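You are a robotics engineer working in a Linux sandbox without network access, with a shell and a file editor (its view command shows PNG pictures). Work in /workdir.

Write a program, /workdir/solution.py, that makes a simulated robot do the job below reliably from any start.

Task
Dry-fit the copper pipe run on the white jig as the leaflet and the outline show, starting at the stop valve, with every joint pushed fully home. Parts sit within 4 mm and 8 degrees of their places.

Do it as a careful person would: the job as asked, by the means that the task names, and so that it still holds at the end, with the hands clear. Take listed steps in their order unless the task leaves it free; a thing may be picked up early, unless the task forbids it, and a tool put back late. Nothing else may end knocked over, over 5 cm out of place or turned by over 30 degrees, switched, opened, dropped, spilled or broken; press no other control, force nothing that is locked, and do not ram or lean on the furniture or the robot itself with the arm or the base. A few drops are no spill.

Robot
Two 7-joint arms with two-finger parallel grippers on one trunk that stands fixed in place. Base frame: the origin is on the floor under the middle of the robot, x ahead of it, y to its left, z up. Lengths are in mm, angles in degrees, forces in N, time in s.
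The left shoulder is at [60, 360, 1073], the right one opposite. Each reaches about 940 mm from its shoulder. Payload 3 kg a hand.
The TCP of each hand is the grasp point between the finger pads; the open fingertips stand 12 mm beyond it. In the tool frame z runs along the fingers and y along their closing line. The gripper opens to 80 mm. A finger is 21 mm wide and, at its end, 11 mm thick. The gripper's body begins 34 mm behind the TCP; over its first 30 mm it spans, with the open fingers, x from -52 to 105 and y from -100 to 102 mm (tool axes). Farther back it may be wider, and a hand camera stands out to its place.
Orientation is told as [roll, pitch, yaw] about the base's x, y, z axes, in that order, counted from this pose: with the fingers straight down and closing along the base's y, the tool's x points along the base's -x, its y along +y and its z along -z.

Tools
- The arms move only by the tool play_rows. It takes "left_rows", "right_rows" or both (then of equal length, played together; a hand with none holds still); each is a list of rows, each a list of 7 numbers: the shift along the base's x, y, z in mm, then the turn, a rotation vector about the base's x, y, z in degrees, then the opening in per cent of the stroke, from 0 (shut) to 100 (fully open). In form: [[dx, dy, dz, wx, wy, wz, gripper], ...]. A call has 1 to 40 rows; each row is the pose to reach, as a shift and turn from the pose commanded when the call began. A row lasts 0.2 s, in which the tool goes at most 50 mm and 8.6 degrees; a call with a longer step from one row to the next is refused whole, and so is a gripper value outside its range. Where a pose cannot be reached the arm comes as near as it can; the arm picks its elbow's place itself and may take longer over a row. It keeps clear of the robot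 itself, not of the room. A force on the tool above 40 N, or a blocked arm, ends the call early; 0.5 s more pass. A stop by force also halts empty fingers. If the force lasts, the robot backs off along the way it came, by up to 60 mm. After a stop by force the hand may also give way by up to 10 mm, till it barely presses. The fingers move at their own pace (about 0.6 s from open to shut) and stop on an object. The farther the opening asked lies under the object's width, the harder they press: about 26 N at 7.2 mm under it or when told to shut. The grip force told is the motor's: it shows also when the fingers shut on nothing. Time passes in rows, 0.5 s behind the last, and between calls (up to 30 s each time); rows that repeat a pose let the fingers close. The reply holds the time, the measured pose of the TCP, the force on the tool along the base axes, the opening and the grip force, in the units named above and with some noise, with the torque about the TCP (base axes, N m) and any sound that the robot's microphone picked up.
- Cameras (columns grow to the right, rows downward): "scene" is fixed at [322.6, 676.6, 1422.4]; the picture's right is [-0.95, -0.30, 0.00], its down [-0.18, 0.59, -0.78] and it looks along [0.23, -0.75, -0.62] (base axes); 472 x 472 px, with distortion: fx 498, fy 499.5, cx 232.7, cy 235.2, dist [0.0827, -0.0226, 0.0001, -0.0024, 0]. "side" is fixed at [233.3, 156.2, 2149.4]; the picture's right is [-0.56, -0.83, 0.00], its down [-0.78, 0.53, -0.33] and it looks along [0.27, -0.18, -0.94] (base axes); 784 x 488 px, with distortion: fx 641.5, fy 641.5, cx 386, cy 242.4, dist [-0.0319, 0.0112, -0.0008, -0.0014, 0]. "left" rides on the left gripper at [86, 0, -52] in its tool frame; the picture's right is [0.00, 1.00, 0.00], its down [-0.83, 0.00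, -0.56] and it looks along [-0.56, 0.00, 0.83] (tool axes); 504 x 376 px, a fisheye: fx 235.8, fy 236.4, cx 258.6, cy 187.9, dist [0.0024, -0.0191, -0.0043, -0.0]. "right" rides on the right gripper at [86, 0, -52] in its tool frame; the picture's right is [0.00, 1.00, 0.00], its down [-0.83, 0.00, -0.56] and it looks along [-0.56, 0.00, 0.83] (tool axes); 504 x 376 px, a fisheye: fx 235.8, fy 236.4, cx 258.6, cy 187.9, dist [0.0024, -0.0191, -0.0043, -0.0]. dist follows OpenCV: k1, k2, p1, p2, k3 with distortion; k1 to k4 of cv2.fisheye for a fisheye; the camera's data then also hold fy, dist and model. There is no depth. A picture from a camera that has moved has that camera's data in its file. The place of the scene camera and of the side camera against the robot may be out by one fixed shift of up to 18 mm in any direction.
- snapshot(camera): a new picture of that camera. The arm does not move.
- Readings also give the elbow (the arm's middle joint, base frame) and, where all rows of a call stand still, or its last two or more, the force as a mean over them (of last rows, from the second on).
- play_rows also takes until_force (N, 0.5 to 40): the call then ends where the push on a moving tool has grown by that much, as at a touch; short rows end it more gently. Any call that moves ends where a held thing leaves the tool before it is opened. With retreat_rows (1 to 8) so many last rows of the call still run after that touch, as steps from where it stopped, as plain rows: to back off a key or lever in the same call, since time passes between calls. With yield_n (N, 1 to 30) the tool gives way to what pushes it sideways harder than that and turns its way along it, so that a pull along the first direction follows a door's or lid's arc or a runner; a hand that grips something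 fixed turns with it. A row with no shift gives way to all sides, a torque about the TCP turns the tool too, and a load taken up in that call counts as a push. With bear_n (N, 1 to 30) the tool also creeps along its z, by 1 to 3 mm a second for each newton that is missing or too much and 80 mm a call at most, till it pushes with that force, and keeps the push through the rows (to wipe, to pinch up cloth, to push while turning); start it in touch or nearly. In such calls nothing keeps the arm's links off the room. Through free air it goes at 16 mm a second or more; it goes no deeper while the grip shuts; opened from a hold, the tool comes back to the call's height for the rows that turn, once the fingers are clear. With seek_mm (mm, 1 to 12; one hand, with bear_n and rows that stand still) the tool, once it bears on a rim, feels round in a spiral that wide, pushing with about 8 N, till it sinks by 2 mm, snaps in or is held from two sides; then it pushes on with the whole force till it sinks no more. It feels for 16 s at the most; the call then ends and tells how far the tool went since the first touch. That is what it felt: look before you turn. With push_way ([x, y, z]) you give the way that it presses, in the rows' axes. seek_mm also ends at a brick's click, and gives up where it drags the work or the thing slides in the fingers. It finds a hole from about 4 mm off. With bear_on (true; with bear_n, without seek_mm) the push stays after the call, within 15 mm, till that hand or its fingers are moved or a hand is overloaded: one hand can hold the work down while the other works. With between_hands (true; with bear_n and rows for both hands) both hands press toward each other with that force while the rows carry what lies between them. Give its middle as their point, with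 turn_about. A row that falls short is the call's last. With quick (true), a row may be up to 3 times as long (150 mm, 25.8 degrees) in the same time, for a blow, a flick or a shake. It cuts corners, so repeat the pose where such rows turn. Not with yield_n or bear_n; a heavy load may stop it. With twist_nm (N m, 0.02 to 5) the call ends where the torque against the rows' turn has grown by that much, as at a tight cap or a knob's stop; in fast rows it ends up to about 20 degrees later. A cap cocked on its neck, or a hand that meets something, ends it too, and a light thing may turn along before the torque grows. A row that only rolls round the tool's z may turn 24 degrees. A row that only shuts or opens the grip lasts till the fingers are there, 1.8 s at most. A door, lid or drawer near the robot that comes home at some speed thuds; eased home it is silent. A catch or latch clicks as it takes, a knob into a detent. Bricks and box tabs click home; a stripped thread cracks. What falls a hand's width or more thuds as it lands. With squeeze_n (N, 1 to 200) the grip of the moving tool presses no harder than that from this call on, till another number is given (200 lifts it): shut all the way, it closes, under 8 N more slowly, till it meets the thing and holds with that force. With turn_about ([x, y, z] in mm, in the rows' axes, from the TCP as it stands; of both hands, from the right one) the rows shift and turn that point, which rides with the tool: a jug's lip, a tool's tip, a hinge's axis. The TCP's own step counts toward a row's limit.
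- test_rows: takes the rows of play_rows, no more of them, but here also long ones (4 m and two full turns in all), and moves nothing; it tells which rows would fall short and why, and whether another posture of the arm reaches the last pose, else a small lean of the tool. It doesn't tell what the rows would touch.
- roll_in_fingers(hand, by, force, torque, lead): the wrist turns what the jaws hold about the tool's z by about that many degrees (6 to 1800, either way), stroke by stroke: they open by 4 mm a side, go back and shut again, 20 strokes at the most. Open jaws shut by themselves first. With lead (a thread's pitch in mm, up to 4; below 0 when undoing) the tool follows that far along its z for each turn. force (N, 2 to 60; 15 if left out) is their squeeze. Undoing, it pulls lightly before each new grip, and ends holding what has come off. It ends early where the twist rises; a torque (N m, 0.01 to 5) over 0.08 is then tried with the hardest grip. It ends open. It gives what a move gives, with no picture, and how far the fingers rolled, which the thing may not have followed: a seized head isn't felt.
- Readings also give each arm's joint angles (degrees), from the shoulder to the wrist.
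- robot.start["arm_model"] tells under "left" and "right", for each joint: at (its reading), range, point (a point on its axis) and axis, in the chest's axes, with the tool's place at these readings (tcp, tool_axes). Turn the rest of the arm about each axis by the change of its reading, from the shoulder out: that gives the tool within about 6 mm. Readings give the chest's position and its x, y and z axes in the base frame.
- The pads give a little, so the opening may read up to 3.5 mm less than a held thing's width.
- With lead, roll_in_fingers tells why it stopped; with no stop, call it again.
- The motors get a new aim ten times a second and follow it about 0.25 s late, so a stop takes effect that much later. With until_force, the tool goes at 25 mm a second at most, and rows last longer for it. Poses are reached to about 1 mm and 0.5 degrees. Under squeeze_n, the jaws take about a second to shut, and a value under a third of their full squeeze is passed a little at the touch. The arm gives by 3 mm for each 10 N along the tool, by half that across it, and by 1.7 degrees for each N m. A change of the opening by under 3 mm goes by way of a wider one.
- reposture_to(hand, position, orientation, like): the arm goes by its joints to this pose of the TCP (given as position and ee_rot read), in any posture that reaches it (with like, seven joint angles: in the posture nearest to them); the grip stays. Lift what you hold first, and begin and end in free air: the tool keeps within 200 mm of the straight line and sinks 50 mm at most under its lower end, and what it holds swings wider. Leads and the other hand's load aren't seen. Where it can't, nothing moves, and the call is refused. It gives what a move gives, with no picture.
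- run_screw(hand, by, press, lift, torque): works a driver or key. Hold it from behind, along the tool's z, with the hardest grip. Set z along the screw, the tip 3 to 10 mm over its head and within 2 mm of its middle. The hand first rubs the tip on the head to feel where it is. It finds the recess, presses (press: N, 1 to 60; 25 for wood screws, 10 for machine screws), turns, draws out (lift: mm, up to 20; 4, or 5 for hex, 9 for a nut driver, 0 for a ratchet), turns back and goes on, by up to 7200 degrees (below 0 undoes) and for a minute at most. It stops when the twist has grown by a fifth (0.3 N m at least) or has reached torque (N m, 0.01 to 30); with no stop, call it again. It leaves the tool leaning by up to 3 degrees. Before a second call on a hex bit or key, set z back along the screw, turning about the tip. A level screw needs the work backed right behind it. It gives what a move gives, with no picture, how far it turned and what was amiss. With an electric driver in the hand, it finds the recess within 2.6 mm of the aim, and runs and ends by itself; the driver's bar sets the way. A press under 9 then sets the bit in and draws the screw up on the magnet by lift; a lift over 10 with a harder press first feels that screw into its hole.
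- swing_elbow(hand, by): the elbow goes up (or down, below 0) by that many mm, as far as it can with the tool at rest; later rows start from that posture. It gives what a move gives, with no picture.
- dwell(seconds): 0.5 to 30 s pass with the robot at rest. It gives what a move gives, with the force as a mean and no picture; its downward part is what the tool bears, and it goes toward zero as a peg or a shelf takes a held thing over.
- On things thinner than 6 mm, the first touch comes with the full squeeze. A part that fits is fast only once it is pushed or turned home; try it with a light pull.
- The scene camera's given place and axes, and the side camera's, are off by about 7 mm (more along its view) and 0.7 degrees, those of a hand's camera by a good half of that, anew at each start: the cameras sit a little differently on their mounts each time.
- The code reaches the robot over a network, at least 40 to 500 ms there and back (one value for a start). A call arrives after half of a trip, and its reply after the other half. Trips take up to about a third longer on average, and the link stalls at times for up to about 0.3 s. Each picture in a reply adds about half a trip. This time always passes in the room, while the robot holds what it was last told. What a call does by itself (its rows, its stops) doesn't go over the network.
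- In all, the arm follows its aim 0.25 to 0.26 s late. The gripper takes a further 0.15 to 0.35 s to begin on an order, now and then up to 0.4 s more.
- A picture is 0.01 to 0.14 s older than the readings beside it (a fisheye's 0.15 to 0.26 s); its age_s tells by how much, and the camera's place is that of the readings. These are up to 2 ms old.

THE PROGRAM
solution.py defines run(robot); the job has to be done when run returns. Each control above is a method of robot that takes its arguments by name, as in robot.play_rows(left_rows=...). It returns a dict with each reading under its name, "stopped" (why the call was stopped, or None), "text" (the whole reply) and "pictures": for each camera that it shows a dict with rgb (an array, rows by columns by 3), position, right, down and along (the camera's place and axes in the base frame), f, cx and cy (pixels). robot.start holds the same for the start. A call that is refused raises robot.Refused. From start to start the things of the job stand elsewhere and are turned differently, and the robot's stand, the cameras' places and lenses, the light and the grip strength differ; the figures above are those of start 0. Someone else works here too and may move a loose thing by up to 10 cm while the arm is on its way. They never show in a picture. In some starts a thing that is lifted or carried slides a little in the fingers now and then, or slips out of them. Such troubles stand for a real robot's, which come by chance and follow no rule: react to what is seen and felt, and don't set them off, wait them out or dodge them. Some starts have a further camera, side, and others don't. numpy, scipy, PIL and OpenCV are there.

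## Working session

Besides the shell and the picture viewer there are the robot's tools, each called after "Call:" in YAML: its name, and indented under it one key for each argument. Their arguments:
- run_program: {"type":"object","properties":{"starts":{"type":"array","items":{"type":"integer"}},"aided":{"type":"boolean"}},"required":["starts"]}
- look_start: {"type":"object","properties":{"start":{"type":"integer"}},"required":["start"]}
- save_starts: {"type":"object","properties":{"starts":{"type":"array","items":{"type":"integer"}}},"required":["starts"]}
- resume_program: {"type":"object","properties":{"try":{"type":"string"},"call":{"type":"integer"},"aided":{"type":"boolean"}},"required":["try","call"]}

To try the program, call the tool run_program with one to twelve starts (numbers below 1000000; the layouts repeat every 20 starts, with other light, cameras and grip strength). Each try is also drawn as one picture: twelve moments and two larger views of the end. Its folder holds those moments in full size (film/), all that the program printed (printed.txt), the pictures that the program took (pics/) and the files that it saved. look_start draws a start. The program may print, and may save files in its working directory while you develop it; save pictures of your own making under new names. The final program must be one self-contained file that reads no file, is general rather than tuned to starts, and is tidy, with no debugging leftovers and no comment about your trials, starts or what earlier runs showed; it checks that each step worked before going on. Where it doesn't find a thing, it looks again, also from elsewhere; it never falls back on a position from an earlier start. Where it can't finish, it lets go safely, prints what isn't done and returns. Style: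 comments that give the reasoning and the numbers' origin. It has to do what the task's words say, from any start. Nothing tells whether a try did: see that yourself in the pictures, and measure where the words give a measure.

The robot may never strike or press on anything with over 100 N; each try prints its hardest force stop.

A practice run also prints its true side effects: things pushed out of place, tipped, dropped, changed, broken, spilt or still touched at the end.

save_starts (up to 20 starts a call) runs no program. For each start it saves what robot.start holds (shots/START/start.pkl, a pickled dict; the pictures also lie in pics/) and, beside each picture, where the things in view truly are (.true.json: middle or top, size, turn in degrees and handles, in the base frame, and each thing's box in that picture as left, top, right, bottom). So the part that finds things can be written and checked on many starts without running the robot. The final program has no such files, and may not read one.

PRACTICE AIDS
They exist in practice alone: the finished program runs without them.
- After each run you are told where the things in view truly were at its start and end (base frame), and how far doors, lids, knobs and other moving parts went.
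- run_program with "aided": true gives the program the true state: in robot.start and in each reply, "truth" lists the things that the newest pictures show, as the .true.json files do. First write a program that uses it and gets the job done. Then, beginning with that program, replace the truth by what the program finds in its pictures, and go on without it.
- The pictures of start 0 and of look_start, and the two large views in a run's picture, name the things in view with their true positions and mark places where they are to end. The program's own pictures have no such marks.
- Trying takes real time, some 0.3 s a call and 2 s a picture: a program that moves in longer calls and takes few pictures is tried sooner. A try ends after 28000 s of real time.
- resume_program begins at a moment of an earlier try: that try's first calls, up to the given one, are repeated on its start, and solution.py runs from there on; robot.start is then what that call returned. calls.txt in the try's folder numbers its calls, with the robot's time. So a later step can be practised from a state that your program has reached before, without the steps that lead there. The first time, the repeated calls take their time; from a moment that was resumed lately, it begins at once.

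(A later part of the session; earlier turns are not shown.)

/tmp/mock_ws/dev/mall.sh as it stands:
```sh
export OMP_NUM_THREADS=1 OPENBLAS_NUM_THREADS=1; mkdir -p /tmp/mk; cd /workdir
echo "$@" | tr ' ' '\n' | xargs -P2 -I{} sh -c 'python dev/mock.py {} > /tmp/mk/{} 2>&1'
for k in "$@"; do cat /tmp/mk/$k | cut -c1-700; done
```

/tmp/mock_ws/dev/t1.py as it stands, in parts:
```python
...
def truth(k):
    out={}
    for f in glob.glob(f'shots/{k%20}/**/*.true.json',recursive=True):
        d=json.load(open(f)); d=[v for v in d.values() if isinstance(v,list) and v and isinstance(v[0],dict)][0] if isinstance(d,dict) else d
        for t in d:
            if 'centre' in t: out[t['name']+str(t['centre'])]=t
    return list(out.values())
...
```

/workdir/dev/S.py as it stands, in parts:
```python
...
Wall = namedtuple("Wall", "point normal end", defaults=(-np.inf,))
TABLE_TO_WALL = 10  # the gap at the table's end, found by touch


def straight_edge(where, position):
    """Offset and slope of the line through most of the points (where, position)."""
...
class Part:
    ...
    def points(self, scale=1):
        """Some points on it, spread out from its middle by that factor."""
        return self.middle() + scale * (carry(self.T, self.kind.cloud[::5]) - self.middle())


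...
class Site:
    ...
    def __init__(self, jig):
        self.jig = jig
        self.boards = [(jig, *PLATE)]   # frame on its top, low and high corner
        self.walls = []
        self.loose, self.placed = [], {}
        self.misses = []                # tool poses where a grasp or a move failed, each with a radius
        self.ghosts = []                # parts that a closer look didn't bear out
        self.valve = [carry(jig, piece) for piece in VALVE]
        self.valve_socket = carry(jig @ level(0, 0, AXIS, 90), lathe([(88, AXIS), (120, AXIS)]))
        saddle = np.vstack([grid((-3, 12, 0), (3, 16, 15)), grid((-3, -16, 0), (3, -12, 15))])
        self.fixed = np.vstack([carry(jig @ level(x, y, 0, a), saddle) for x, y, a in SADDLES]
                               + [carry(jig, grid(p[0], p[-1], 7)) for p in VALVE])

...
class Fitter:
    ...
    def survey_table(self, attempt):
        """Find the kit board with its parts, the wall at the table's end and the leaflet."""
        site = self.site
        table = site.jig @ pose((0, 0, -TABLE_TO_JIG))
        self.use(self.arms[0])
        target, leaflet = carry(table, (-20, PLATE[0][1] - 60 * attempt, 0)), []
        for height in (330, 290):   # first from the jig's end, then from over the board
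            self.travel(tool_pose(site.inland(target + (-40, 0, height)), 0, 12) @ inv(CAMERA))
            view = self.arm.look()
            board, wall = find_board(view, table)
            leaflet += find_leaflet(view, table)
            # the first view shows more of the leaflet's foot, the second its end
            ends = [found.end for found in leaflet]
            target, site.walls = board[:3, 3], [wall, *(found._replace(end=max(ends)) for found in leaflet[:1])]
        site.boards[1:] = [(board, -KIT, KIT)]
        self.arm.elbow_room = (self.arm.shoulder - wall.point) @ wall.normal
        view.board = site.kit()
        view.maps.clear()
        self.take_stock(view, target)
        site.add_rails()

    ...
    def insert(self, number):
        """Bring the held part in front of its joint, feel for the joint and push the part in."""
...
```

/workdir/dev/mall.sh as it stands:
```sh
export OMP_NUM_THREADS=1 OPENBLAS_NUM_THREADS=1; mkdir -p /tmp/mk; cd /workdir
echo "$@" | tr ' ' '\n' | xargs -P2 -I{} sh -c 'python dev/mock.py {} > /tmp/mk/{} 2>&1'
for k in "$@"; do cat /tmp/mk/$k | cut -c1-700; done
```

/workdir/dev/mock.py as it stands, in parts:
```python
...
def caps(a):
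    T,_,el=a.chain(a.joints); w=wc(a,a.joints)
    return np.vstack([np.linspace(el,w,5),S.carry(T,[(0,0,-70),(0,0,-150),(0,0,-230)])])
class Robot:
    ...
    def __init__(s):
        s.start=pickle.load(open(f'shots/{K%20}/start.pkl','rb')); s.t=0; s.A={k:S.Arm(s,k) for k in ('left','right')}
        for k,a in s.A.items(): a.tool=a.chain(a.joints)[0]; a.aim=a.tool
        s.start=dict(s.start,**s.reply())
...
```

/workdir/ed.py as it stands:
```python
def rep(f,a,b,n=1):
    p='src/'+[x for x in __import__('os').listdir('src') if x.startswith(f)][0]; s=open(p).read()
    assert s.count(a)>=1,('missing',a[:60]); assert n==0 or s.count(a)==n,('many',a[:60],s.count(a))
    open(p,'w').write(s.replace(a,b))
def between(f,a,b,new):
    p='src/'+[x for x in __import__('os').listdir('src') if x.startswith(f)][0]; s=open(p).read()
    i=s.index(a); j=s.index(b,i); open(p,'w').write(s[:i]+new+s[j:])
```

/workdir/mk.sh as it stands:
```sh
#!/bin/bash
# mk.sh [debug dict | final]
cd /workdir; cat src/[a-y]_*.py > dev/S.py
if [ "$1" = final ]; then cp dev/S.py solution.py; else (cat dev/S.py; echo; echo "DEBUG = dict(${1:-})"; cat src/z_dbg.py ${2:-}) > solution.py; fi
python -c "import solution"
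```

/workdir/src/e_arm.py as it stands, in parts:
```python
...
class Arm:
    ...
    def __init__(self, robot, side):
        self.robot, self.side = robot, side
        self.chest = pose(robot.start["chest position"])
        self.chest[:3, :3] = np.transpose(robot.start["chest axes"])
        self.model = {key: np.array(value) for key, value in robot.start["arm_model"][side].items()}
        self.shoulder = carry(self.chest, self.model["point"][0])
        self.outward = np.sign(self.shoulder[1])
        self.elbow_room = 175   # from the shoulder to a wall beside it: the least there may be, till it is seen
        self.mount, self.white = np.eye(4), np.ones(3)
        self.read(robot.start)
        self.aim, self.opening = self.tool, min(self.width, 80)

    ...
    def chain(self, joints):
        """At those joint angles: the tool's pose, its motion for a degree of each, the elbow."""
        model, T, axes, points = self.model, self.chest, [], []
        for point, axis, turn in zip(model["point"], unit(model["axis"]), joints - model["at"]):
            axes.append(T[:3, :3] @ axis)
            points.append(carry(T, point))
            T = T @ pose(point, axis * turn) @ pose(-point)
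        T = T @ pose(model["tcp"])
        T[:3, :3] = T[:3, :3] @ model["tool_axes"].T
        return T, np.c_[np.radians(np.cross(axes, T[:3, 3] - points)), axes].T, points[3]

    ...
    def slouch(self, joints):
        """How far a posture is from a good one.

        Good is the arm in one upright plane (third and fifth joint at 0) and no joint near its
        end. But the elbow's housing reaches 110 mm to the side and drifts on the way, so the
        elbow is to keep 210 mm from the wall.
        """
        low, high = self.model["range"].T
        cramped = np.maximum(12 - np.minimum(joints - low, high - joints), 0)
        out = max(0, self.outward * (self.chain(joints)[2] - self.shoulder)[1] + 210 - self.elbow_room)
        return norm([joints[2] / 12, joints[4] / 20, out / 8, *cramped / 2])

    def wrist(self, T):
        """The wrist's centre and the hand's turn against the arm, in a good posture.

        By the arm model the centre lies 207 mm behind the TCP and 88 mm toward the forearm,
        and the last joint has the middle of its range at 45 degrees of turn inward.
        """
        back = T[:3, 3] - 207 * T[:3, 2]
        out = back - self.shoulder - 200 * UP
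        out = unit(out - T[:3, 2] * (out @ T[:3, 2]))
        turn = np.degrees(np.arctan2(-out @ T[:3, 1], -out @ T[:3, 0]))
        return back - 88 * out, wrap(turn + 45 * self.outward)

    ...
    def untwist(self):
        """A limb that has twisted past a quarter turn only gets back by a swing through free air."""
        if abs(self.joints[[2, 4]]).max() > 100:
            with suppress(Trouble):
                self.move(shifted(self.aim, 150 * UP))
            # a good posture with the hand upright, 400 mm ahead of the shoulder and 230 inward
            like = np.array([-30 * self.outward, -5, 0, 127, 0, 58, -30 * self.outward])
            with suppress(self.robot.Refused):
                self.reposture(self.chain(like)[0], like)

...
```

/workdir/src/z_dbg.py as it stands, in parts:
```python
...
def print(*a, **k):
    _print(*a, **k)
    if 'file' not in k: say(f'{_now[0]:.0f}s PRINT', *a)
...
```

```bash
cd /workdir; export PYTHONPATH=$PYTHONPATH:/workdir; python - <<'E'
from ed import *
rep('d_','''TABLE_TO_WALL = 10  # the gap at the table's end, found by touch
''','''TABLE_TO_WALL = 10  # the gap at the table's end, found by touch
# Till the wall on the robot's right is seen, it is taken to stand as near as the arm allows.
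NEAREST_WALL = Wall(np.array([0, -535, 0]), np.array([0, 1, 0]))
''')
rep('e_','''        self.elbow_room = 175   # from the shoulder to a wall beside it: the least there may be, till it is seen
''','''        self.wall = NEAREST_WALL
''')
rep('e_','''the tool's pose, its motion for a degree of each, the elbow."""''','''the tool's pose, its motion for a degree of each, elbow and wrist."""''')
rep('e_','''axes].T, points[3]''','''axes].T, points[3:5]''')
between('e_','''        Good is the arm in one upright plane''','''    def wrist(self, T):''','''        Good is the arm in one upright plane (third and fifth joint at 0) and no joint near its
        end. But the housings of elbow and wrist reach 110 mm to the side and drift on the way,
        so they are to keep 210 and 135 mm from the wall.
        """
        low, high = self.model["range"].T
        cramped = np.maximum(12 - np.minimum(joints - low, high - joints), 0)
        close = np.maximum((210, 135) - (self.chain(joints)[2] - self.wall.point) @ self.wall.normal, 0)
        return norm([joints[2] / 12, joints[4] / 20, *close / 8, *cramped / 2])

''')
rep('e_','''            # a good posture with the hand upright, 400 mm ahead of the shoulder and 230 inward
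            like = np.array([-30 * self.outward, -5, 0, 127, 0, 58, -30 * self.outward])
''','''            # a good posture with the hand upright, 440 mm ahead of the shoulder and 260 inward
            like = np.array([30, -5, 0, 127, 0, 58, 30])
''')
rep('f_','''        self.walls = []
''','''        self.walls = [NEAREST_WALL]
''')
rep('h_','''        self.arm.elbow_room = (self.arm.shoulder - wall.point) @ wall.normal
''','''        self.arm.wall = wall
''')
E
sed -n '/def slouch/,/def strain/p' src/e_arm.py; sed -i 's/T,_,el=a.chain(a.joints)/T,_,(el,_)=a.chain(a.joints)/' dev/mock.py; ./mk.sh; time bash dev/mall.sh 11 18 10 1 4 13
```

```text
    def slouch(self, joints):
        """How far a posture is from a good one.

        Good is the arm in one upright plane (third and fifth joint at 0) and no joint near its
        end. But the housings of elbow and wrist reach 110 mm to the side and drift on the way,
        so they are to keep 210 and 135 mm from the wall.
        """
        low, high = self.model["range"].T
        cramped = np.maximum(12 - np.minimum(joints - low, high - joints), 0)
        close = np.maximum((210, 135) - (self.chain(joints)[2] - self.wall.point) @ self.wall.normal, 0)
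        return norm([joints[2] / 12, joints[4] / 20, *close / 8, *cramped / 2])

    def wrist(self, T):
        """The wrist's centre and the hand's turn against the arm, in a good posture.

        By the arm model the centre lies 207 mm behind the TCP and 88 mm toward the forearm,
        and the last joint has the middle of its range at 45 degrees of turn inward.
        """
        back = T[:3, 3] - 207 * T[:3, 2]
        out = back - self.shoulder - 200 * UP
        out = unit(out - T[:3, 2] * (out @ T[:3, 2]))
        turn = np.degrees(np.arctan2(-out @ T[:3, 1], -out @ T[:3, 0]))
        return back - 88 * out, wrap(turn + 45 * self.outward)

    def strain(self, T, slack=0):
== 11 (512, 111)
The run is fitted and checked.
2r 3l 4r 5r 6r> 6l 7r 8r 9r 10r 11r> 11r 12r 13r> 13r 14r> 14l 15r 16r> 16l | sim 3044s cpu 102 {'repost': 153, 'look': 122} {'viewpoint': 13, 'plan': 43, 'press': 9}
2:90r(90,0,0;8) 3:90l(-90,0,0;8) 4:90r(90,0,0;8) 5:90r(0,0,0;17) 6:90l(-90,0,0;8) 7:90r(90,0,0;8) 8:0r(180,0,0;8) 9:0r(180,0,0;8) 10:180r(0,0,0;8) 11:180r(0,0,0;8) 5:0r(0,0,0;8) 11:90r(90,0,0;8) 12:-90r(90,0,-8;7) 13:-90r(90,0,-8;7) 11:90r(90,0,0;8) 7:90r(90,0,0;8) 7:180r(0,0,0;8) 14:0l(180,0,0;8) 15:0r(180,-10,0;7) 16:0l(180,0,0;8) 7:90l(-90,0,0;8) 13:-90l(-90,0,8;7) 11:90l(-90,0,0;8) 9:0l(0,10,0;7) 16:0l(0,0,0;8) 7:180l(0,0,0;8) 11:180l(0,0,0;8)
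{'elbow-wall': -5, 'wrist-wall': -35, 'wrist-table': 81, 'twist': 45, 'limit': 4, 'hand-wall': 8, 'hands': 258, 'hand-leaflet': 6, 'room': 8, 'load': 16}
  !! elbow-wall (-5, '', ['persist', 'survey_jig', 'use', 'sweep'])
  !! wrist-wall (-35, 16, ['take', 'settle', 'move', '<genexpr>'])
== 18 (512, 161)
The run is fitted and checked.
2r 3r 4r 5l 6l 7r 8r 9r 10r 11l 12r 13r> 13r 14r> 14r 15r 16r> 16r | sim 2948s cpu 96 {'repost': 158, 'look': 116} {'viewpoint': 12, 'plan': 38, 'press': 10}
2:90r(90,0,0;8) 3:90r(90,0,0;8) 4:90r(90,0,0;8) 5:90l(0,0,0;17) 6:90l(-90,0,0;8) 7:90r(90,0,0;8) 8:0r(180,0,0;8) 9:0r(180,0,0;8) 10:180r(0,0,0;8) 11:180l(0,0,0;8) 5:0l(0,0,0;8) 11:90l(-90,0,0;8) 12:-90r(90,0,-8;7) 13:-90r(90,-10,-8;7) 11:90r(90,0,0;8) 7:90r(90,0,0;8) 7:180r(0,0,0;8) 14:0r(180,0,8;7) 15:0r(180,0,8;7) 16:0r(180,0,8;7) 7:90r(90,0,0;8) 13:-90r(90,-10,-8;7) 11:90r(90,0,0;8) 9:0r(180,0,0;8) 16:0r(180,0,8;7) 7:180r(180,0,0;8) 11:180r(0,0,0;8)
{'elbow-wall': 24, 'wrist-wall': 2, 'wrist-table': 84, 'twist': 19, 'limit': 1, 'hand-wall': 6, 'hands': 258, 'hand-leaflet': 8, 'room': 8, 'load': 16}
  !! elbow-wall (24, '', ['persist', 'survey_jig', 'use', 'sweep'])
  !! wrist-wall (2, 16, ['fit_part', 'pick', 'travel', 'sweep'])
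  !! twist (19, 16, ['pick', 'travel', 'sweep', 'right_elbow'])
  !! limit (1, 16, ['fit_part', 'pick', 'travel', 'sweep'])
== 10 (512, 61)
The run is fitted and checked.
2r 3l 4r 5r 6r 7r 8r 9r 10r 11r 12r 13r> 13r 14r> 14l 15r 16r> 16l | sim 2919s cpu 98 {'repost': 139, 'look': 116} {'viewpoint': 12, 'plan': 40, 'press': 10}
2:90r(90,0,0;8) 3:90l(-90,0,0;8) 4:90r(90,0,0;8) 5:90r(0,0,0;17) 6:90r(90,0,0;8) 7:90r(90,0,8;7) 8:0r(180,0,0;8) 9:0r(180,0,0;8) 10:180r(0,0,0;8) 11:180r(0,0,0;8) 5:0r(0,0,0;8) 11:90r(90,0,0;8) 12:-90r(90,0,-8;7) 13:-90r(90,0,-8;7) 11:90r(90,0,0;8) 7:90r(90,0,8;7) 7:180r(0,0,0;8) 14:0l(180,0,0;8) 15:0r(180,-10,0;7) 16:0l(180,0,0;8) 7:90l(-90,0,0;8) 13:-90l(-90,0,8;7) 11:90l(-90,0,0;8) 9:0l(0,0,8;7) 16:0l(0,0,0;8) 7:180l(0,0,0;8) 11:180l(0,0,0;8)
{'elbow-wall': 53, 'wrist-wall': 6, 'wrist-table': 92, 'twist': 43, 'limit': 9, 'hand-wall': 6, 'hands': 288, 'hand-leaflet': 7, 'room': 8, 'load': 11}
  !! wrist-wall (6, 14, ['take', 'feel', 'move', '<genexpr>'])
== 1 (662, 61)
The run is fitted and checked.
2r 3r 4r 5r 6r 7r 8r 9r 10r 11r> 11r 12r 13r> 13l 14r> 14r 15r 16r> 16r | sim 2947s cpu 97 {'repost': 139, 'look': 119} {'viewpoint': 11, 'plan': 39, 'press': 13}
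2:90r(90,0,0;8) 3:90r(90,0,0;8) 4:90r(90,0,0;8) 5:90r(0,0,0;17) 6:90r(90,0,0;8) 7:90r(90,0,0;8) 8:0r(180,0,0;8) 9:0r(180,0,0;8) 10:180r(0,-10,0;7) 11:180r(0,-10,8;7) 5:0r(0,0,0;8) 11:90r(90,0,0;8) 12:-90r(180,28,0;15) 13:-90l(-90,0,8;7) 11:90r(90,0,0;8) 7:90r(90,0,0;8) 7:180r(0,0,0;8) 14:0r(180,0,0;8) 15:0r(180,0,0;8) 16:0r(180,0,0;8) 7:90r(90,0,0;8) 13:-90l(-90,0,8;7) 11:90r(90,0,0;8) 9:0r(0,0,0;8) 16:0r(0,0,0;8) 7:180r(0,0,0;8) 11:180r(0,-10,8;7)
{'elbow-wall': 78, 'wrist-wall': 12, 'wrist-table': 66, 'twist': 49, 'limit': 12, 'hand-wall': 15, 'hands': 394, 'hand-leaflet': 8, 'room': 8, 'load': 17}
== 4 (512, 111)
The run is fitted and checked.
2r 3l 4r 5r 6l 7l 8r 9r 10r 11r 12r 13r> 13r 14r> 14l 15r 16r> 16l | sim 2994s cpu 102 {'repost': 152, 'look': 116} {'viewpoint': 13, 'plan': 43, 'press': 9}
2:90r(90,0,0;8) 3:90l(-90,0,0;8) 4:90r(90,0,0;8) 5:90r(0,0,0;17) 6:90l(-90,0,0;8) 7:90l(-90,0,0;8) 8:0r(180,0,0;8) 9:0r(180,0,0;8) 10:180r(0,0,0;8) 11:180r(0,0,0;8) 5:0r(0,0,0;8) 11:90r(90,0,0;8) 12:-90r(90,0,-8;7) 13:-90r(90,0,-8;7) 11:90r(90,0,0;8) 7:90r(90,0,0;8) 7:180r(0,0,0;8) 14:0l(180,0,0;8) 15:0r(180,-10,0;7) 16:0l(180,0,0;8) 7:90l(-90,0,0;8) 13:-90l(-90,0,8;7) 11:90l(-90,0,0;8) 9:0l(0,10,0;7) 16:0l(0,0,0;8) 7:180l(0,0,0;8) 11:180l(0,0,0;8)
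{'elbow-wall': 38, 'wrist-wall': 16, 'wrist-table': 95, 'twist': 53, 'limit': 4, 'hand-wall': 9, 'hand-leaflet': 8, 'hands': 272, 'room': 8, 'load': 13}
== 13 (562, 11)
The run is fitted and checked.
2r 3r 4r 5r 6r 7r 8r 9r 10r 11r> 11r 12r 13r> 13r 14r> 14l 15r 16r> 16l | sim 2867s cpu 93 {'repost': 132, 'look': 119} {'viewpoint': 12, 'plan': 38, 'press': 10}
2:90r(90,0,0;8) 3:90r(90,0,0;8) 4:90r(90,0,0;8) 5:90r(0,0,0;17) 6:90r(90,0,0;8) 7:90r(90,0,0;8) 8:0r(180,0,0;8) 9:0r(180,0,0;8) 10:180r(0,0,0;8) 11:180r(0,0,0;8) 5:0r(0,0,0;8) 11:90r(90,0,0;8) 12:-90r(90,0,-8;7) 13:-90r(90,0,-8;7) 11:90r(90,0,0;8) 7:90r(90,0,0;8) 7:180r(0,0,0;8) 14:0l(180,0,0;8) 15:0r(180,-10,0;7) 16:0l(180,0,0;8) 7:90l(-90,-10,0;7) 13:-90l(-90,0,8;7) 11:90l(-90,-10,8;7) 9:0l(0,0,0;8) 16:0l(0,0,0;8) 7:180l(0,0,-8;7) 11:180l(0,-10,-8;7)
{'elbow-wall': 84, 'wrist-wall': 15, 'wrist-table': 84, 'twist': 48, 'limit': 11, 'hand-wall': 20, 'hands': 288, 'hand-leaflet': 7, 'room': 8, 'load': 16}
real	4m58.788s
user	9m49.670s
sys	0m0.363s
```

```bash
cd /workdir; cat dev/mk2.py; python dev/mk2.py 11 2>&1 | tail -70 | cut -c1-200
```

```text
import sys; sys.path.insert(0,'dev')
from mock import *
_p=Robot.play_rows; _r=Robot.reposture_to
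def show(tag,a):
    if cur[0] in (15,16): print(cur[0],tag,[x.name for x in traceback.extract_stack() if x.filename.endswith('S.py')][-5:-1],np.r_[a.tool[:3,3],S.Rotation.from_matrix((a.tool@S.DOWNWARD)[:3,:3]).as_euler('xyz',degrees=True)].round().astype(int),a.joints.round().astype(int),round(a.slouch(a.joints),1),a.strain(a.tool) and round(a.strain(a.tool),1))
def p(s,**k):
    r=_p(s,**k)
    if sys._getframe(2).f_code.co_name=='sweep': show('p',s.A['left' if 'left_rows' in k else 'right'])
    return r
def r(s,**k):
    x=_r(s,**k); show('r',s.A[k['hand']]); return x
Robot.play_rows=p; Robot.reposture_to=r
S.Fitter.look_over=lambda s,*a:sys.exit('FAILED '+' '.join(plans)); f.run()
15 p ['measure', 'look_at', 'travel', 'sweep'] [ 367 -224  816    0    0  120] [  51   40   12  101  -12   40 -170] 1.2 0.5
15 r ['look_at', 'travel', 'sweep', 'right_elbow'] [ 367 -224  816    0    0  120] [  61   39    1  101   -1   40 -177] 0.1 0.5
15 p ['measure', 'look_at', 'travel', 'sweep'] [ 449 -381  816    0   30  120] [  63   62   -1   70   -2   18 -175] 0.1 0.6
15 p ['measure', 'look_at', 'travel', 'sweep'] [ 367 -224  816    0    0  120] [  61   39    1  101   -1   40 -177] 0.1 0.5
15 p ['measure', 'look_at', 'travel', 'sweep'] [ 246 -273  836    0    0  120] [  72   37    2  102   -2   42 -165] 0.2 0.4
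15 p ['measure', 'look_at', 'travel', 'sweep'] [ 284 -404  836    0   15  120] [  74   55   -1   73   -5   37 -162] 0.3 0.3
15 p ['use', 'park', 'travel', 'sweep'] [ 246 -273  836    0    0  120] [  71   37    2  102   -2   42 -165] 0.2 0.4
15 p ['use', 'park', 'travel', 'sweep'] [ 246 -273  952    0    0    0] [110  34 -43  99  27  58  57] 3.8 0.3
15 r ['park', 'travel', 'sweep', 'right_elbow'] [ 246 -273  952    0    0    0] [107  32 -38  99  23  57  60] 3.4 0.3
15 r ['park', 'travel', 'sweep', 'right_elbow'] [ 246 -273  952    0    0    0] [ 91  28 -20 100  11  54  67] 1.8 0.3
15 r ['park', 'travel', 'sweep', 'right_elbow'] [ 246 -273  952    0    0    0] [ 75  26  -1 100   1  54  73] 0.1 0.3
15 p ['pick', 'use', 'park', 'sweep'] [ 373  460 1022    0    0    0] [ 27 -49 -44 159 -35  66  11] 4.0 0.0
15 r ['use', 'park', 'sweep', 'right_elbow'] [ 373  460 1022    0    0    0] [ 14 -43 -32 160 -24  60   2] 2.9 0.0
15 r ['use', 'park', 'sweep', 'right_elbow'] [ 373  460 1022    0    0    0] [ -2 -38 -16 161 -12  57  -8] 1.5 0.0
15 r ['use', 'park', 'sweep', 'right_elbow'] [ 373  460 1022    0    0    0] [-18 -37   0 161   0  56 -18] 0.0 0.0
15 p ['pick', 'use', 'park', 'sweep'] [ 390  560 1032    0    0    0] [-24 -26  -7 151  -4  55 -28] 0.7 0.0
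15 p ['fit_part', 'pick', 'use', 'sweep'] [ 450 -360 1032    0    0    0] [  5 -25  -5 150  -2  55   2] 5.8 0.0
15 p ['fit_part', 'pick', 'travel', 'sweep'] [ 460 -360 1032    0    0    0] [  5 -23  -5 149  -2  54   2] 5.7 0.0
15 p ['fit_part', 'pick', 'travel', 'sweep'] [ 449 -445  830    0    0    4] [  1   6 -12 156   5  18 -20] 6.9 0.1
15 p ['fit_part', 'pick', 'travel', 'sweep'] [ 419 -455  830    0    3    4] [  1   4 -15 159   0  20 -18] 8.1 0.0
15 p ['insert', 'check_hold', 'travel', 'sweep'] [ 449 -445  814    0    3    4] [  3  10 -14 154   5  19 -19] 6.7 0.0
15 p ['insert', 'check_hold', 'travel', 'sweep'] [ 378 -113  819    8    0  180] [  17   10   19  151  -23   26 -122] 2.0 0.0
15 r ['check_hold', 'travel', 'sweep', 'right_elbow'] [ 378 -113  819    8    0  180] [  20   10   17  151  -22   26 -123] 1.8 0.0
15 r ['check_hold', 'travel', 'sweep', 'right_elbow'] [ 378 -113  819    8    0  180] [  39   10   -1  152  -15   24 -128] 0.7 0.0
15 p ['inspect', 'look_at', 'travel', 'sweep'] [ 400 -109  814    0    0  180] [  31   12    4  152   -3   17 -141] 0.4 0.2
15 p ['inspect', 'look_at', 'travel', 'sweep'] [402 -70 879   0   0 150] [  37    4    3  147    0   29 -109] 0.2 0.0
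15 p ['inspect', 'look_at', 'travel', 'sweep'] [403 -70 879   0  15 150] [ 41   3   0 149 -33  27 -79] 1.6 0.0
15 p ['do_step', 'press', 'travel', 'sweep'] [402 -70 879   0   0 150] [  38    4    3  147    0   29 -109] 0.2 0.0
15 p ['do_step', 'press', 'travel', 'sweep'] [ 390 -114  816    0    0  180] [  33   10    4  154   -2   16 -142] 0.3 0.2
15 p ['do_step', 'press', 'travel', 'sweep'] [ 390 -114  816    0  -10 -180] [  27   12    8  148    8   28 -152] 0.8 0.1
16 p ['measure', 'look_at', 'travel', 'sweep'] [ 396 -114  814    0    0 -180] [  32   11    4  153   -3   16 -142] 0.3 0.2
16 p ['measure', 'look_at', 'travel', 'sweep'] [ 450 -445  855    0    0  120] [   8    2  -20  156    1   22 -133] 7.3 0.0
16 r ['look_at', 'travel', 'sweep', 'right_elbow'] [ 450 -445  855    0    0  120] [ -11    1   -1  156    0   22 -132] 7.5 0.0
16 p ['measure', 'look_at', 'travel', 'sweep'] [ 428 -443  855    0    0  120] [ -12   -1   -1  160    0   21 -133] 7.1 0.0
16 p ['measure', 'look_at', 'travel', 'sweep'] [ 450 -445  855    0    0  120] [ -11    1   -1  156    0   22 -132] 7.5 0.0
16 p ['measure', 'look_at', 'travel', 'sweep'] [ 444 -445  835    0    0   60] [ -9   5  -4 157   1  18 -73] 7.7 0.0
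16 p ['measure', 'look_at', 'travel', 'sweep'] [ 352 -468  835    0   15   60] [ -9  -4 -11 167 -40  25 -43] 10.0 2.0
16 p ['fit_part', 'pick', 'travel', 'sweep'] [ 444 -445  835    0    0   60] [ -5   5  -7 157   2  18 -74] 7.5 0.0
16 p ['fit_part', 'pick', 'travel', 'sweep'] [ 448 -445  825    0    0  -86] [ 11   8 -22 156  10  17  67] 5.9 0.5
16 r ['pick', 'travel', 'sweep', 'right_elbow'] [ 448 -445  825    0    0  -86] [ -2   7  -9 156   4  17  71] 7.2 0.5
16 p ['fit_part', 'pick', 'travel', 'sweep'] [ 393 -510  825    0  -13  -86] [  3   4 -31 162 -49  12 106] 15.1 2.7
16 p ['fit_part', 'lay_down', 'travel', 'sweep'] [ 448 -445  814    0  -13  -86] [  8  10 -21 155 -38  14 110] 7.8 1.6
16 p ['fit_part', 'lay_down', 'travel', 'sweep'] [ 434 -212  814    0   -8   54] [-31  16  41 157 -39   7  -7] 8.8 1.7
16 r ['lay_down', 'travel', 'sweep', 'right_elbow'] [ 434 -212  814    0   -8   54] [-19  13  33 158 -20   5 -21] 5.5 1.7
16 r ['lay_down', 'travel', 'sweep', 'right_elbow'] [ 434 -212  814    0   -8   54] [ -7  11  26 159   0   4 -35] 2.9 1.7
16 r ['lay_down', 'travel', 'sweep', 'right_elbow'] [ 434 -212  814    0   -8   54] [  7  10  16 159  18   5 -49] 1.6 1.7
16 p ['fit_part', 'lay_down', 'travel', 'sweep'] [422  -2 814   0  -4 180] [  10   26   32  132  -22   30 -122] 2.9 0.0
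16 r ['lay_down', 'travel', 'sweep', 'right_elbow'] [422  -2 814   0  -4 180] [  26   23   17  133   -8   28 -131] 1.5 0.0
16 r ['lay_down', 'travel', 'sweep', 'right_elbow'] [422  -2 814   0  -4 180] [  43   22    1  133    5   28 -140] 0.3 0.0
16 p ['measure', 'look_at', 'travel', 'sweep'] [ 336  -79  853    0    0 -180] [  46    1    0  158    0   21 -135] 0.0 0.0
16 p ['measure', 'look_at', 'travel', 'sweep'] [ 340  -74  853    0    0 -180] [  46    2    0  156    0   22 -134] 0.0 0.0
16 p ['measure', 'look_at', 'travel', 'sweep'] [ 336   75  853    0    0 -180] [  54   16    4  135   -2   29 -121] 0.3 0.0
16 p ['use', 'park', 'travel', 'sweep'] [336  75 952   0   0   0] [ 72   4 -14 133   1  43  57] 1.2 0.0
16 r ['park', 'travel', 'sweep', 'right_elbow'] [336  75 952   0   0   0] [ 58   4   0 133   0  43  58] 0.0 0.0
16 p ['pick', 'use', 'park', 'sweep'] [ 365 -159  995    0    0    0] [ 45 -27 -13 157  -7  49  39] 12.3 0.0
16 r ['use', 'park', 'sweep', 'right_elbow'] [ 365 -159  995    0    0    0] [ 43 -27 -10 157  -6  49  38] 11.6 0.0
16 r ['use', 'park', 'sweep', 'right_elbow'] [ 365 -159  995    0    0    0] [ 26 -27   8 158   5  49  30] 6.9 0.0
16 p ['pick', 'use', 'park', 'sweep'] [ 390 -360 1032    0    0    0] [ 11 -38 -11 160  -8  58   6] 9.4 0.0
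16 r ['use', 'park', 'sweep', 'right_elbow'] [ 390 -360 1032    0    0    0] [ -1 -37   1 160   1  58  -1] 4.0 0.0
16 p ['pick', 'use', 'park', 'sweep'] [ 390 -360 1332    0    0    0] [ -1 -36   1 113   0 102   0] 4.0 0.0
16 p ['fit_part', 'pick', 'use', 'sweep'] [ 450  101 1032    0    0    0] [ -2 -13  34 137   9  54  27] 2.9 0.0
16 r ['pick', 'use', 'sweep', 'right_elbow'] [ 450  101 1032    0    0    0] [ 15 -11  18 137   4  54  30] 1.5 0.0
16 r ['pick', 'use', 'sweep', 'right_elbow'] [ 450  101 1032    0    0    0] [ 34 -11  -1 137   0  54  34] 0.1 0.0
16 p ['fit_part', 'pick', 'travel', 'sweep'] [422  -4 823   0   0 -90] [ 39  20   6 134  -5  26 -41] 0.6 0.0
16 p ['insert', 'check_hold', 'travel', 'sweep'] [ 384 -114  815    0    0 -180] [  31   31   23  121  -22   32 -109] 2.2 0.0
16 r ['check_hold', 'travel', 'sweep', 'right_elbow'] [ 384 -114  815    0    0 -180] [  40   29   15  121  -14   31 -115] 1.4 0.0
16 r ['check_hold', 'travel', 'sweep', 'right_elbow'] [ 384 -114  815    0    0 -180] [  56   28    0  122    0   30 -125] 0.0 0.0
16 p ['inspect', 'look_at', 'travel', 'sweep'] [ 333 -114  900    0    0  180] [  59   14    1  128    0   38 -120] 0.1 0.0
16 p ['do_step', 'press', 'travel', 'sweep'] [ 378 -114  817    0    0 -180] [  56   28    0  122    0   30 -124] 0.0 0.0
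The run is fitted and checked.
```

```bash
cd /workdir; grep -n "\.wall\b\|elbow_room" dev/S.py dev/mock.py; cat ed.py; python - <<'E'
import sys;sys.path.insert(0,'dev')
from t1 import truth
for t in truth(11): print(t['name'],t.get('centre'),t.get('yaw'))
E
```

```text
dev/S.py:768:        self.wall = NEAREST_WALL
dev/S.py:809:        close = np.maximum((210, 135) - (self.chain(joints)[2] - self.wall.point) @ self.wall.normal, 0)
dev/S.py:1514:        self.arm.wall = wall
def rep(f,a,b,n=1):
    p='src/'+[x for x in __import__('os').listdir('src') if x.startswith(f)][0]; s=open(p).read()
    assert s.count(a)>=1,('missing',a[:60]); assert n==0 or s.count(a)==n,('many',a[:60],s.count(a))
    open(p,'w').write(s.replace(a,b))
def between(f,a,b,new):
    p='src/'+[x for x in __import__('os').listdir('src') if x.startswith(f)][0]; s=open(p).read()
    i=s.index(a); j=s.index(b,i); open(p,'w').write(s[:i]+new+s[j:])
medium copper pipe [578.0, -379.0, 765.0] -86.0
beaded copper tee [469.0, -289.0, 769.0] 4.0
medium copper pipe [569.0, -230.0, 765.0] -86.0
beaded copper tee [377.0, -273.0, 769.0] -86.0
short copper pipe [587.0, -529.0, 765.0] -86.0
beaded copper elbow [466.0, -367.0, 769.0] -86.0
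long copper pipe [584.0, -479.0, 765.0] -86.0
copper stop end [470.0, -452.0, 769.0] -86.0
short copper pipe [572.0, -279.0, 765.0] -86.0
beaded copper elbow [405.0, -384.0, 768.0] 112.0
long copper pipe [575.0, -329.0, 765.0] -86.0
copper stop end [474.0, -518.0, 769.0] -86.0
short copper pipe [581.0, -429.0, 765.0] -86.0
brass tap adaptor [396.0, -457.0, 768.0] -86.0
thread cap [394.0, -523.0, 767.0] -86.0
copper kit board [490.0, -385.0, 750.0] -86.0
```

```bash
cd /workdir; cat runs/032_start11/printed.txt | head; grep -n "plan\|take \|grip\|PRINT" runs/032_start11/trace.txt | tail -12 | cut -c1-200; grep -n "elbow r" runs/032_start11/trace.txt | tail -22; ls runs/032_start11
```

```text
{'right_position': [425.6, -460.9, 813.2], 'right_ee_rot': [-0.5, 48.0, -165.2], 'right_force': [-0.5, 0.3, 0.1], 'right_mean force': [-0.68, -3.08, -1.96], 'right_ft_torque': [0.0, 0.0, 0.0], 'right_width': 79.8, 'right_finger_force': 0.1, 'right_joint angles': [42.8, 16.9, -60.4, 161.5, 133.7, 49.6, 23.9], 'right_elbow': [207.1, -326.3, 1363.8], "right joints allow a turn about the tool's z of": [100.0, -280.0]} True
calls.txt
film
film.png
pics
printed.txt
solution.pygrep: runs/032_start11/trace.txt: No such file or directory
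grep: runs/032_start11/trace.txt: No such file or directory
```

```bash
cd /workdir; cat runs/031_start11/printed.txt | head -20; grep -n "plan\|take \|grip\|PRINT" runs/031_start11/trace.txt | tail -22 | cut -c1-200; grep -n "elbow r" runs/031_start11/trace.txt | tail -22
```

```text
Step 9: the right arm didn't get there: stopped in row 3 (right hand): the arm was blocked (forearm on something outside); the commanded pose is now the measured one.
Step 13: the stop end isn't where it was.
The run is fitted and checked.
126:1296s plan [1] 10 0 right [29.0 0.0 3.4 0.0 -0.0 0.0] at [609.7 -427.6 768.5 -0.0 0.0 3.3]
128:1318s grip [0] 20.30
137:1381s plan [3] 11 0 right [29.0 0.5 3.4 -8.0 0.0 0.0] at [406.4 -363.3 774.8 8.8 -17.0 112.8]
139:1410s grip [0] 28.80
152:1526s plan [7] 12 0 right [49.0 0.0 6.5 0.0 -0.0 0.0] at [633.0 -475.3 771.3 -7.0 0.0 3.5]
154:1560s grip [0] 20.50
164:1634s plan [4] 13 0 right [-0.0 -1.7 4.7 0.0 -20.0 90.0] at [473.0 -517.0 773.7 3.1 -13.0 -85.2] relay [421.7 -1.5 770.4 -8.0 -4.0 0.6]
166:1683s grip [0] 24.50
168:1716s PRINT Step 13: the stop end isn't where it was.
173:1742s plan [1] 13 0 right [-2.0 -0.0 3.4 0.0 -0.0 180.0] at [409.2 0.3 768.6 0.1 8.0 83.4]
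175:1767s grip [0] 28.70
189:1901s plan [11] 14 0 right [-0.0 1.1 6.4 0.0 -10.0 -90.0] at [587.0 -527.3 771.1 0.0 -17.0 -86.5] relay [421.9 -2.1 769.5 0.0 1.5 135.0]
191:1942s grip [0] 75.30
194:1986s plan [1] 14 0 left [29.0 0.0 3.4 0.0 -0.0 0.0] at [401.6 -23.7 766.3 0.0 0.0 -135.2]
196:2040s grip [0] 20.50
206:2106s plan [2] 15 0 right [-19.5 -0.0 8.0 0.0 -0.0 180.0] at [416.0 -455.7 774.7 0.0 3.0 3.2]
208:2171s grip [0] 19.60
219:2250s plan [3] 16 0 right [-0.0 1.7 4.7 0.0 -20.0 -90.0] at [393.2 -522.0 771.9 -0.0 -13.0 -86.1] relay [421.8 -1.9 770.0 0.0 -4.0 -45.0]
221:2301s grip [0] 17.70
224:2337s plan [2] 16 0 left [-3.9 0.0 7.9 0.0 10.0 180.0] at [414.7 -1.3 773.0 0.0 10.0 -135.3]
226:2386s grip [0] 25.40
266:2833s PRINT The run is fitted and checked.
```

```bash
cd /workdir; export PYTHONPATH=$PYTHONPATH:/workdir; python - <<'E'
from ed import *
rep('e_','*close / 8, *cramped / 2])','*close / (8, 2.5), *cramped / 2])')
E
sed -i 's/for k,a in s.A.items(): a.tool=a.chain(a.joints)\[0\]; a.aim=a.tool/for k,a in s.A.items(): a.tool=a.chain(a.joints)[0]; a.aim=a.tool; a.wall=wall/' dev/mock.py
./mk.sh; (python dev/mk2.py 11 > /tmp/m11 2>&1 &) ; bash dev/mall.sh 18 | grep -v "^2:90"; sleep 8; grep "^16" /tmp/m11 | head -30 | cut -c1-150;  bash dev/mall.sh 11 10 | grep -v "^2:90"
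```

```text
== 18 (512, 161)
The run is fitted and checked.
2r 3r 4r 5l 6l 7r 8r 9r 10r 11l 12r 13r> 13r 14r> 14r 15r 16r> 16r | sim 2954s cpu 98 {'repost': 161, 'look': 116} {'viewpoint': 13, 'plan': 38, 'press': 11}
{'elbow-wall': 24, 'wrist-wall': 12, 'wrist-table': 84, 'twist': 19, 'limit': 7, 'hand-wall': 6, 'hands': 258, 'hand-leaflet': 8, 'room': 8, 'load': 16}
  !! elbow-wall (24, '', ['persist', 'survey_jig', 'use', 'sweep'])
  !! twist (19, 16, ['fit_part', 'pick', 'travel', 'sweep'])
16 p ['measure', 'look_at', 'travel', 'sweep'] [ 396 -114  814    0    0 -180] [  32   11    4  153   -2   16 -142] 0.3 0.2
16 p ['measure', 'look_at', 'travel', 'sweep'] [ 450 -445  855    0    0  120] [   8    2  -20  156    1   22 -133] 1.7 0.0
16 r ['look_at', 'travel', 'sweep', 'right_elbow'] [ 450 -445  855    0    0  120] [ -11    1   -1  156    0   22 -132] 0.5 0.0
16 p ['measure', 'look_at', 'travel', 'sweep'] [ 428 -443  855    0    0  120] [ -12   -1   -1  160    0   21 -133] 0.2 0.0
16 p ['measure', 'look_at', 'travel', 'sweep'] [ 450 -445  855    0    0  120] [ -11    1   -1  156    0   22 -132] 0.5 0.0
16 p ['measure', 'look_at', 'travel', 'sweep'] [ 444 -445  835    0    0   60] [ -8   5  -4 157   1  18 -73] 0.8 0.0
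16 p ['measure', 'look_at', 'travel', 'sweep'] [ 352 -468  835    0   15   60] [ -9  -4 -11 167 -40  25 -43] 3.6 2.0
16 p ['fit_part', 'pick', 'travel', 'sweep'] [ 444 -445  835    0    0   60] [ -5   5  -7 157   2  18 -74] 0.8 0.0
16 p ['fit_part', 'pick', 'travel', 'sweep'] [ 448 -445  825    0    0  -86] [ 12   8 -22 156  10  17  67] 1.9 0.5
16 r ['pick', 'travel', 'sweep', 'right_elbow'] [ 448 -445  825    0    0  -86] [ -2   7  -9 156   4  17  71] 0.9 0.5
16 p ['fit_part', 'pick', 'travel', 'sweep'] [ 411 -488  825    0   -9  -86] [  2   5 -24 161 -29  12  92] 7.3 1.4
16 r ['pick', 'travel', 'sweep', 'right_elbow'] [ 411 -488  825    0   -9  -86] [ 13   5 -34 161 -25  12  90] 5.9 1.4
16 r ['pick', 'travel', 'sweep', 'right_elbow'] [ 411 -488  825    0   -9  -86] [ 32   7 -51 162 -15  11  82] 4.3 1.4
16 p ['fit_part', 'pick', 'travel', 'sweep'] [ 393 -510  825    0  -13  -86] [ 40   8 -65 164 -32   8  93] 11.4 2.7
16 r ['pick', 'travel', 'sweep', 'right_elbow'] [ 393 -510  825    0  -13  -86] [ 42   8 -66 164 -29   8  92] 10.5 2.7
16 r ['pick', 'travel', 'sweep', 'right_elbow'] [ 393 -510  825    0  -13  -86] [ 52  12 -71 165  -9   6  77] 6.1 2.7
16 p ['fit_part', 'lay_down', 'travel', 'sweep'] [ 448 -445  814    0  -13  -86] [ 47  16 -52 158   0  10  83] 4.4 1.5
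16 r ['lay_down', 'travel', 'sweep', 'right_elbow'] [ 448 -445  814    0  -13  -86] [ 44  15 -51 158  -6  10  87] 4.2 1.5
16 r ['lay_down', 'travel', 'sweep', 'right_elbow'] [ 448 -445  814    0  -13  -86] [ 30  12 -41 157 -24  12 100] 3.6 1.5
16 r ['lay_down', 'travel', 'sweep', 'right_elbow'] [ 448 -445  814    0  -13  -86] [ 13  10 -26 156 -36  14 108] 2.9 1.5
16 p ['fit_part', 'lay_down', 'travel', 'sweep'] [ 434 -212  814    0   -8   54] [-30  15  40 157 -37   7  -8] 4.1 1.7
16 r ['lay_down', 'travel', 'sweep', 'right_elbow'] [ 434 -212  814    0   -8   54] [-18  13  33 159 -18   5 -22] 2.9 1.7
16 r ['lay_down', 'travel', 'sweep', 'right_elbow'] [ 434 -212  814    0   -8   54] [ -6  11  25 159   1   4 -36] 2.1 1.7
16 r ['lay_down', 'travel', 'sweep', 'right_elbow'] [ 434 -212  814    0   -8   54] [  8  10  15 158  19   5 -50] 1.6 1.7
16 p ['fit_part', 'lay_down', 'travel', 'sweep'] [422  -2 814   0  -4 180] [  11   25   30  132  -20   30 -122] 2.7 0.0
16 r ['lay_down', 'travel', 'sweep', 'right_elbow'] [422  -2 814   0  -4 180] [  25   23   18  133   -9   29 -131] 1.5 0.0
16 r ['lay_down', 'travel', 'sweep', 'right_elbow'] [422  -2 814   0  -4 180] [  42   22    2  133    4   28 -140] 0.3 0.0
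16 p ['measure', 'look_at', 'travel', 'sweep'] [ 336  -79  853    0    0 -180] [  45    1    1  158    0   21 -134] 0.1 0.0
16 p ['measure', 'look_at', 'travel', 'sweep'] [ 340  -74  853    0    0 -180] [  45    2    1  156    0   22 -134] 0.1 0.0
16 p ['measure', 'look_at', 'travel', 'sweep'] [ 336   75  853    0    0 -180] [  52   16    5  135   -3   29 -120] 0.4 0.0
== 11 (512, 111)
The run is fitted and checked.
2r 3l 4r 5r 6r> 6l 7r 8r 9r 10r 11r> 11r 12r 13r> 13r 14r> 14l 15r 16r> 16l | sim 3070s cpu 117 {'repost': 166, 'look': 122} {'viewpoint': 14, 'plan': 47, 'press': 10}
{'elbow-wall': -5, 'wrist-wall': 5, 'wrist-table': 81, 'twist': 29, 'limit': 4, 'hand-wall': 8, 'hands': 258, 'hand-leaflet': 6, 'room': 8, 'load': 16}
  !! elbow-wall (-5, '', ['persist', 'survey_jig', 'use', 'sweep'])
  !! wrist-wall (5, 16, ['fit_part', 'pick', 'travel', 'sweep'])
== 10 (512, 61)
The run is fitted and checked.
2r 3l 4r 5r 6r 7r 8r 9r 10r 11r 12r 13r> 13r 14r> 14l 15r 16r> 16l | sim 2959s cpu 103 {'repost': 158, 'look': 116} {'viewpoint': 12, 'plan': 41, 'press': 10}
{'elbow-wall': 53, 'wrist-wall': 16, 'wrist-table': 92, 'twist': 43, 'limit': 9, 'hand-wall': 6, 'hands': 288, 'hand-leaflet': 7, 'room': 8, 'load': 11}
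```

```bash
cd /workdir; cat dev/x3.py; grep -h "survey_table" runs/03[1-6]_start*/trace.txt runs/029*/trace.txt | cut -c1-220; ls -d runs/03[1-6]_start* runs/029*
```

```text
def _true(self, ns, show=True):
    self.robot.snapshot(camera='scene'); out = []
    for n in ns:
        k = STEPS[n].kind; m = carry(level(562, 11, 752) @ level(STEPS[n].x, STEPS[n].y, AXIS, STEPS[n].yaw), k.middle); t = _true_of(k, m)
        out.append(f"{n}:({t['centre'][0] - m[0]:.1f},{t['centre'][1] - m[1]:.1f};{(t['yaw'] + 45) % 90 - 45:.0f})" if t else f'{n}:?')
    if show: say('      ', *out)
def _slow(self, n, toward, past, yaw, depth, side=0, pitch=0, roll=0, fmax=9, back=12, watch=()):
    site, arm = self.site, self.arm; way = (site.jig @ level(0, 0, 0, toward))[:3, 0]
    touch = tool_pose(site.drawn(n)[:3, 3] - way * (back + 10.5) + side * np.cross(UP, way), heading(way) + yaw, pitch, roll) @ pose((0, 0, depth - 12))
    start = shifted(touch, -way * 10); arm.opening = 0
    say('TEST', n, toward, 'yaw', yaw, 'depth', depth, 'side', side, 'pitch', pitch, 'roll', roll)
    self.travel(start @ pose((0, 0, -45))); arm.settle(start @ pose((0, 0, -30)), within=.6, tries=2)
    if arm.feel(start[:3, 2] * 30, 7, pace=3): say('blocked'); arm.release(0); return
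    arm.play([arm.aim], still=3); rest = arm.force; out = []; last = -99
    for _ in range(40):
        arm.play([shifted(arm.aim, .7 * way)], still=3); p = (arm.tool - touch)[:3, 3] @ way; f = arm.force - rest; s = f @ np.cross(UP, way)
        out.append(f'{p:.1f}:{-f @ way:.1f}' + (f'/z{f[2]:.0f}' if abs(f[2]) > 1.5 else '') + (f'/s{s:.0f}' if abs(s) > 1.5 else ''))
        if watch and p > -6.5 and p > last + .6: last = p; say('    at', out[-1]); _true(self, watch)
        if p > past - .2 or -f @ way > fmax: break
    say('   ', *out[-11:])
    arm.move(shifted(arm.aim, -way * 4), still=0); arm.release(0)
    _true(self, (3, 5, 7, 10, 11, 12, 13, 14, 15, 16))
def _run(self):
    self.survey_jig(0); self.survey_table(0); RIGHTING.clear(); self.assemble()
    _true(self, STEPS); self.use(self.arms[0]); say('JIG', self.site.jig)
    for yaw, depth, side in ((0, 7, 10), (90, 7, 10), (0, -2.5, 10)):
        _slow(self, 13, -90, 6, 180, 7, back=12.5)
        _slow(self, 11, 90, 1, yaw, depth, side, watch=(11, 12, 13))
    _slow(self, 13, -90, 6, 180, -2.5, back=12.5)
    _slow(self, 11, 90, 8, 0, 7, 10, watch=(11, 12, 13))
    _slow(self, 13, -90, 1, 180, 7, back=12.5, watch=(11, 12, 13))
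    for a in ((0, 7, 0), (0, 7, 6), (0, 7, 12), (0, 3, 12), (0, -2.5, 12), (90, 7, 0), (90, 7, 10), (90, 3, 10), (90, -2.5, 10), (0, 7, 0, 10, 0), (0, 7, 0, 0, 8), (0, 7, 0, 0, -8), (0, 7, 0, 20, 0), (0, -2.5, 0, 20, 0)):
        _slow(self, 7, 90, 8, *a)
    for yaw, depth, side in ((180, 7, -10), (90, -2.5, -10)):
        _slow(self, 16, 0, 6, 0, 7, back=9)
        _slow(self, 7, 180, 1, yaw, depth, side, watch=(5, 7, 14, 15, 16))
    self.park()
Fitter.run = _run
241s survey_table [6] [-0.0 -696.0 -12.0] [0.0, 1.0, 0.0] -inf [208.3 -0.0 -12.0] [-0.94, 0.05, 0.34] -416.02 [-19.5 -497.9 2.0 0.0 0.0 3.4] [154.3 169.3]
230s survey_table [5] [0.0 -696.5 -12.0] [-0.01, 1.0, 0.0] -inf [202.0 0.0 -12.0] [-0.94, 0.06, 0.34] -497.66 [-22.5 -495.7 2.0 0.0 0.0 88.4] [137.3 152.9]
236s survey_table [5] [0.0 -696.0 -12.0] [-0.0, 1.0, 0.0] -inf [164.9 0.0 -12.0] [-0.94, -0.07, 0.34] -511.96 [-35.2 -488.2 2.0 0.0 0.0 1.4] [156.9 168.7]
245s survey_table [5] [0.0 -696.0 -12.0] [-0.0, 1.0, 0.0] -inf [186.0 0.0 -12.0] [-0.94, -0.0, 0.34] -399.83 [-3.3 -499.0 2.0 0.0 0.0 88.5] [169.0 154.2]
244s survey_table [5] [0.0 -694.0 -12.0] [-0.0, 1.0, 0.0] -inf [169.2 -0.0 -12.0] [-0.94, -0.03, 0.34] -495.90 [-15.2 -470.3 2.0 0.0 0.0 4.8] [155.6 168.6]
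244s survey_table [7] [0.0 -694.0 -12.0] [-0.0, 1.0, 0.0] -inf [170.0 0.0 -12.0] [-0.94, -0.03, 0.34] -495.79 [-14.8 -470.0 2.0 0.0 0.0 4.8] [155.5 168.8]
204s survey_table [6] [0.0 -697.0 -12.0] [-0.01, 1.0, 0.0] -inf [162.6 0.0 -12.0] [-0.94, -0.01, 0.34] -295.86 [-15.0 -490.0 2.0 0.0 0.0 90.0] [168.0 153.0]
215s survey_table [6] [0.0 -696.0 -12.0] [-0.0, 1.0, 0.0] -inf [207.2 0.0 -12.0] [-0.94, -0.02, 0.34] -429.92 [-12.8 -484.4 2.0 0.0 0.0 8.6] [154.3 169.4]
230s survey_table [5] [0.0 -696.7 -12.0] [-0.01, 1.0, 0.0] -inf [202.1 0.0 -12.0] [-0.94, 0.06, 0.34] -497.66 [-22.4 -520.8 2.0 0.0 0.0 87.6] [113.7 152.9]
202s survey_table [5] [0.0 -696.0 -12.0] [0.0, 1.0, 0.0] -inf [195.4 0.0 -12.0] [-0.94, -0.03, 0.34] -456.16 [5.4 -461.8 2.0 0.0 0.0 87.1] [168.4 154.4]
255s survey_table [6] [0.0 -696.0 -12.0] [0.0, 1.0, 0.0] -inf [204.7 0.0 -12.0] [-0.94, -0.02, 0.34] -448.02 [-6.5 -483.3 2.0 0.0 0.0 7.5] [155.3 169.1]
255s survey_table [6] [0.0 -695.1 -12.0] [-0.0, 1.0, 0.0] -inf [198.7 0.0 -12.0] [-0.94, 0.04, 0.34] -398.14 [10.8 -504.3 2.0 0.0 0.0 88.0] [169.4 155.2]
248s survey_table [5] [-0.0 -696.0 -12.0] [0.0, 1.0, 0.0] -inf [181.8 -0.0 -12.0] [-0.94, -0.05, 0.34] -414.06 [4.7 -479.7 2.0 0.0 0.0 3.5] [153.8 167.3]
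232s survey_table [5] [0.0 -696.0 -12.0] [0.0, 1.0, 0.0] -inf [204.5 0.0 -12.0] [-0.94, -0.01, 0.34] -386.21 [-23.0 -486.0 2.0 0.0 0.0 90.0] [168.0 153.0]
219s survey_table [5] [0.0 -696.0 -12.0] [-0.0, 1.0, 0.0] -inf [173.9 0.0 -12.0] [-0.94, -0.04, 0.34] -513.81 [-18.0 -469.2 2.0 0.0 0.0 5.5] [154.5 168.9]
212s survey_table [6] [-0.0 -696.4 -12.0] [-0.01, 1.0, 0.0] -inf [169.9 0.0 -12.0] [-0.94, 0.01, 0.34] -377.78 [-29.3 -455.7 2.0 0.0 0.0 1.1] [153.6 167.9]
runs/029_start1
runs/029_start2
runs/029_start5
runs/029_start6
runs/029_start7
runs/029_start8
runs/031_start11
runs/031_start13
runs/031_start16
runs/031_start9
runs/032_start11
runs/033_start13
runs/034_start3
runs/035_start3
runs/036_start10
runs/036_start12
runs/036_start13
runs/036_start4
```

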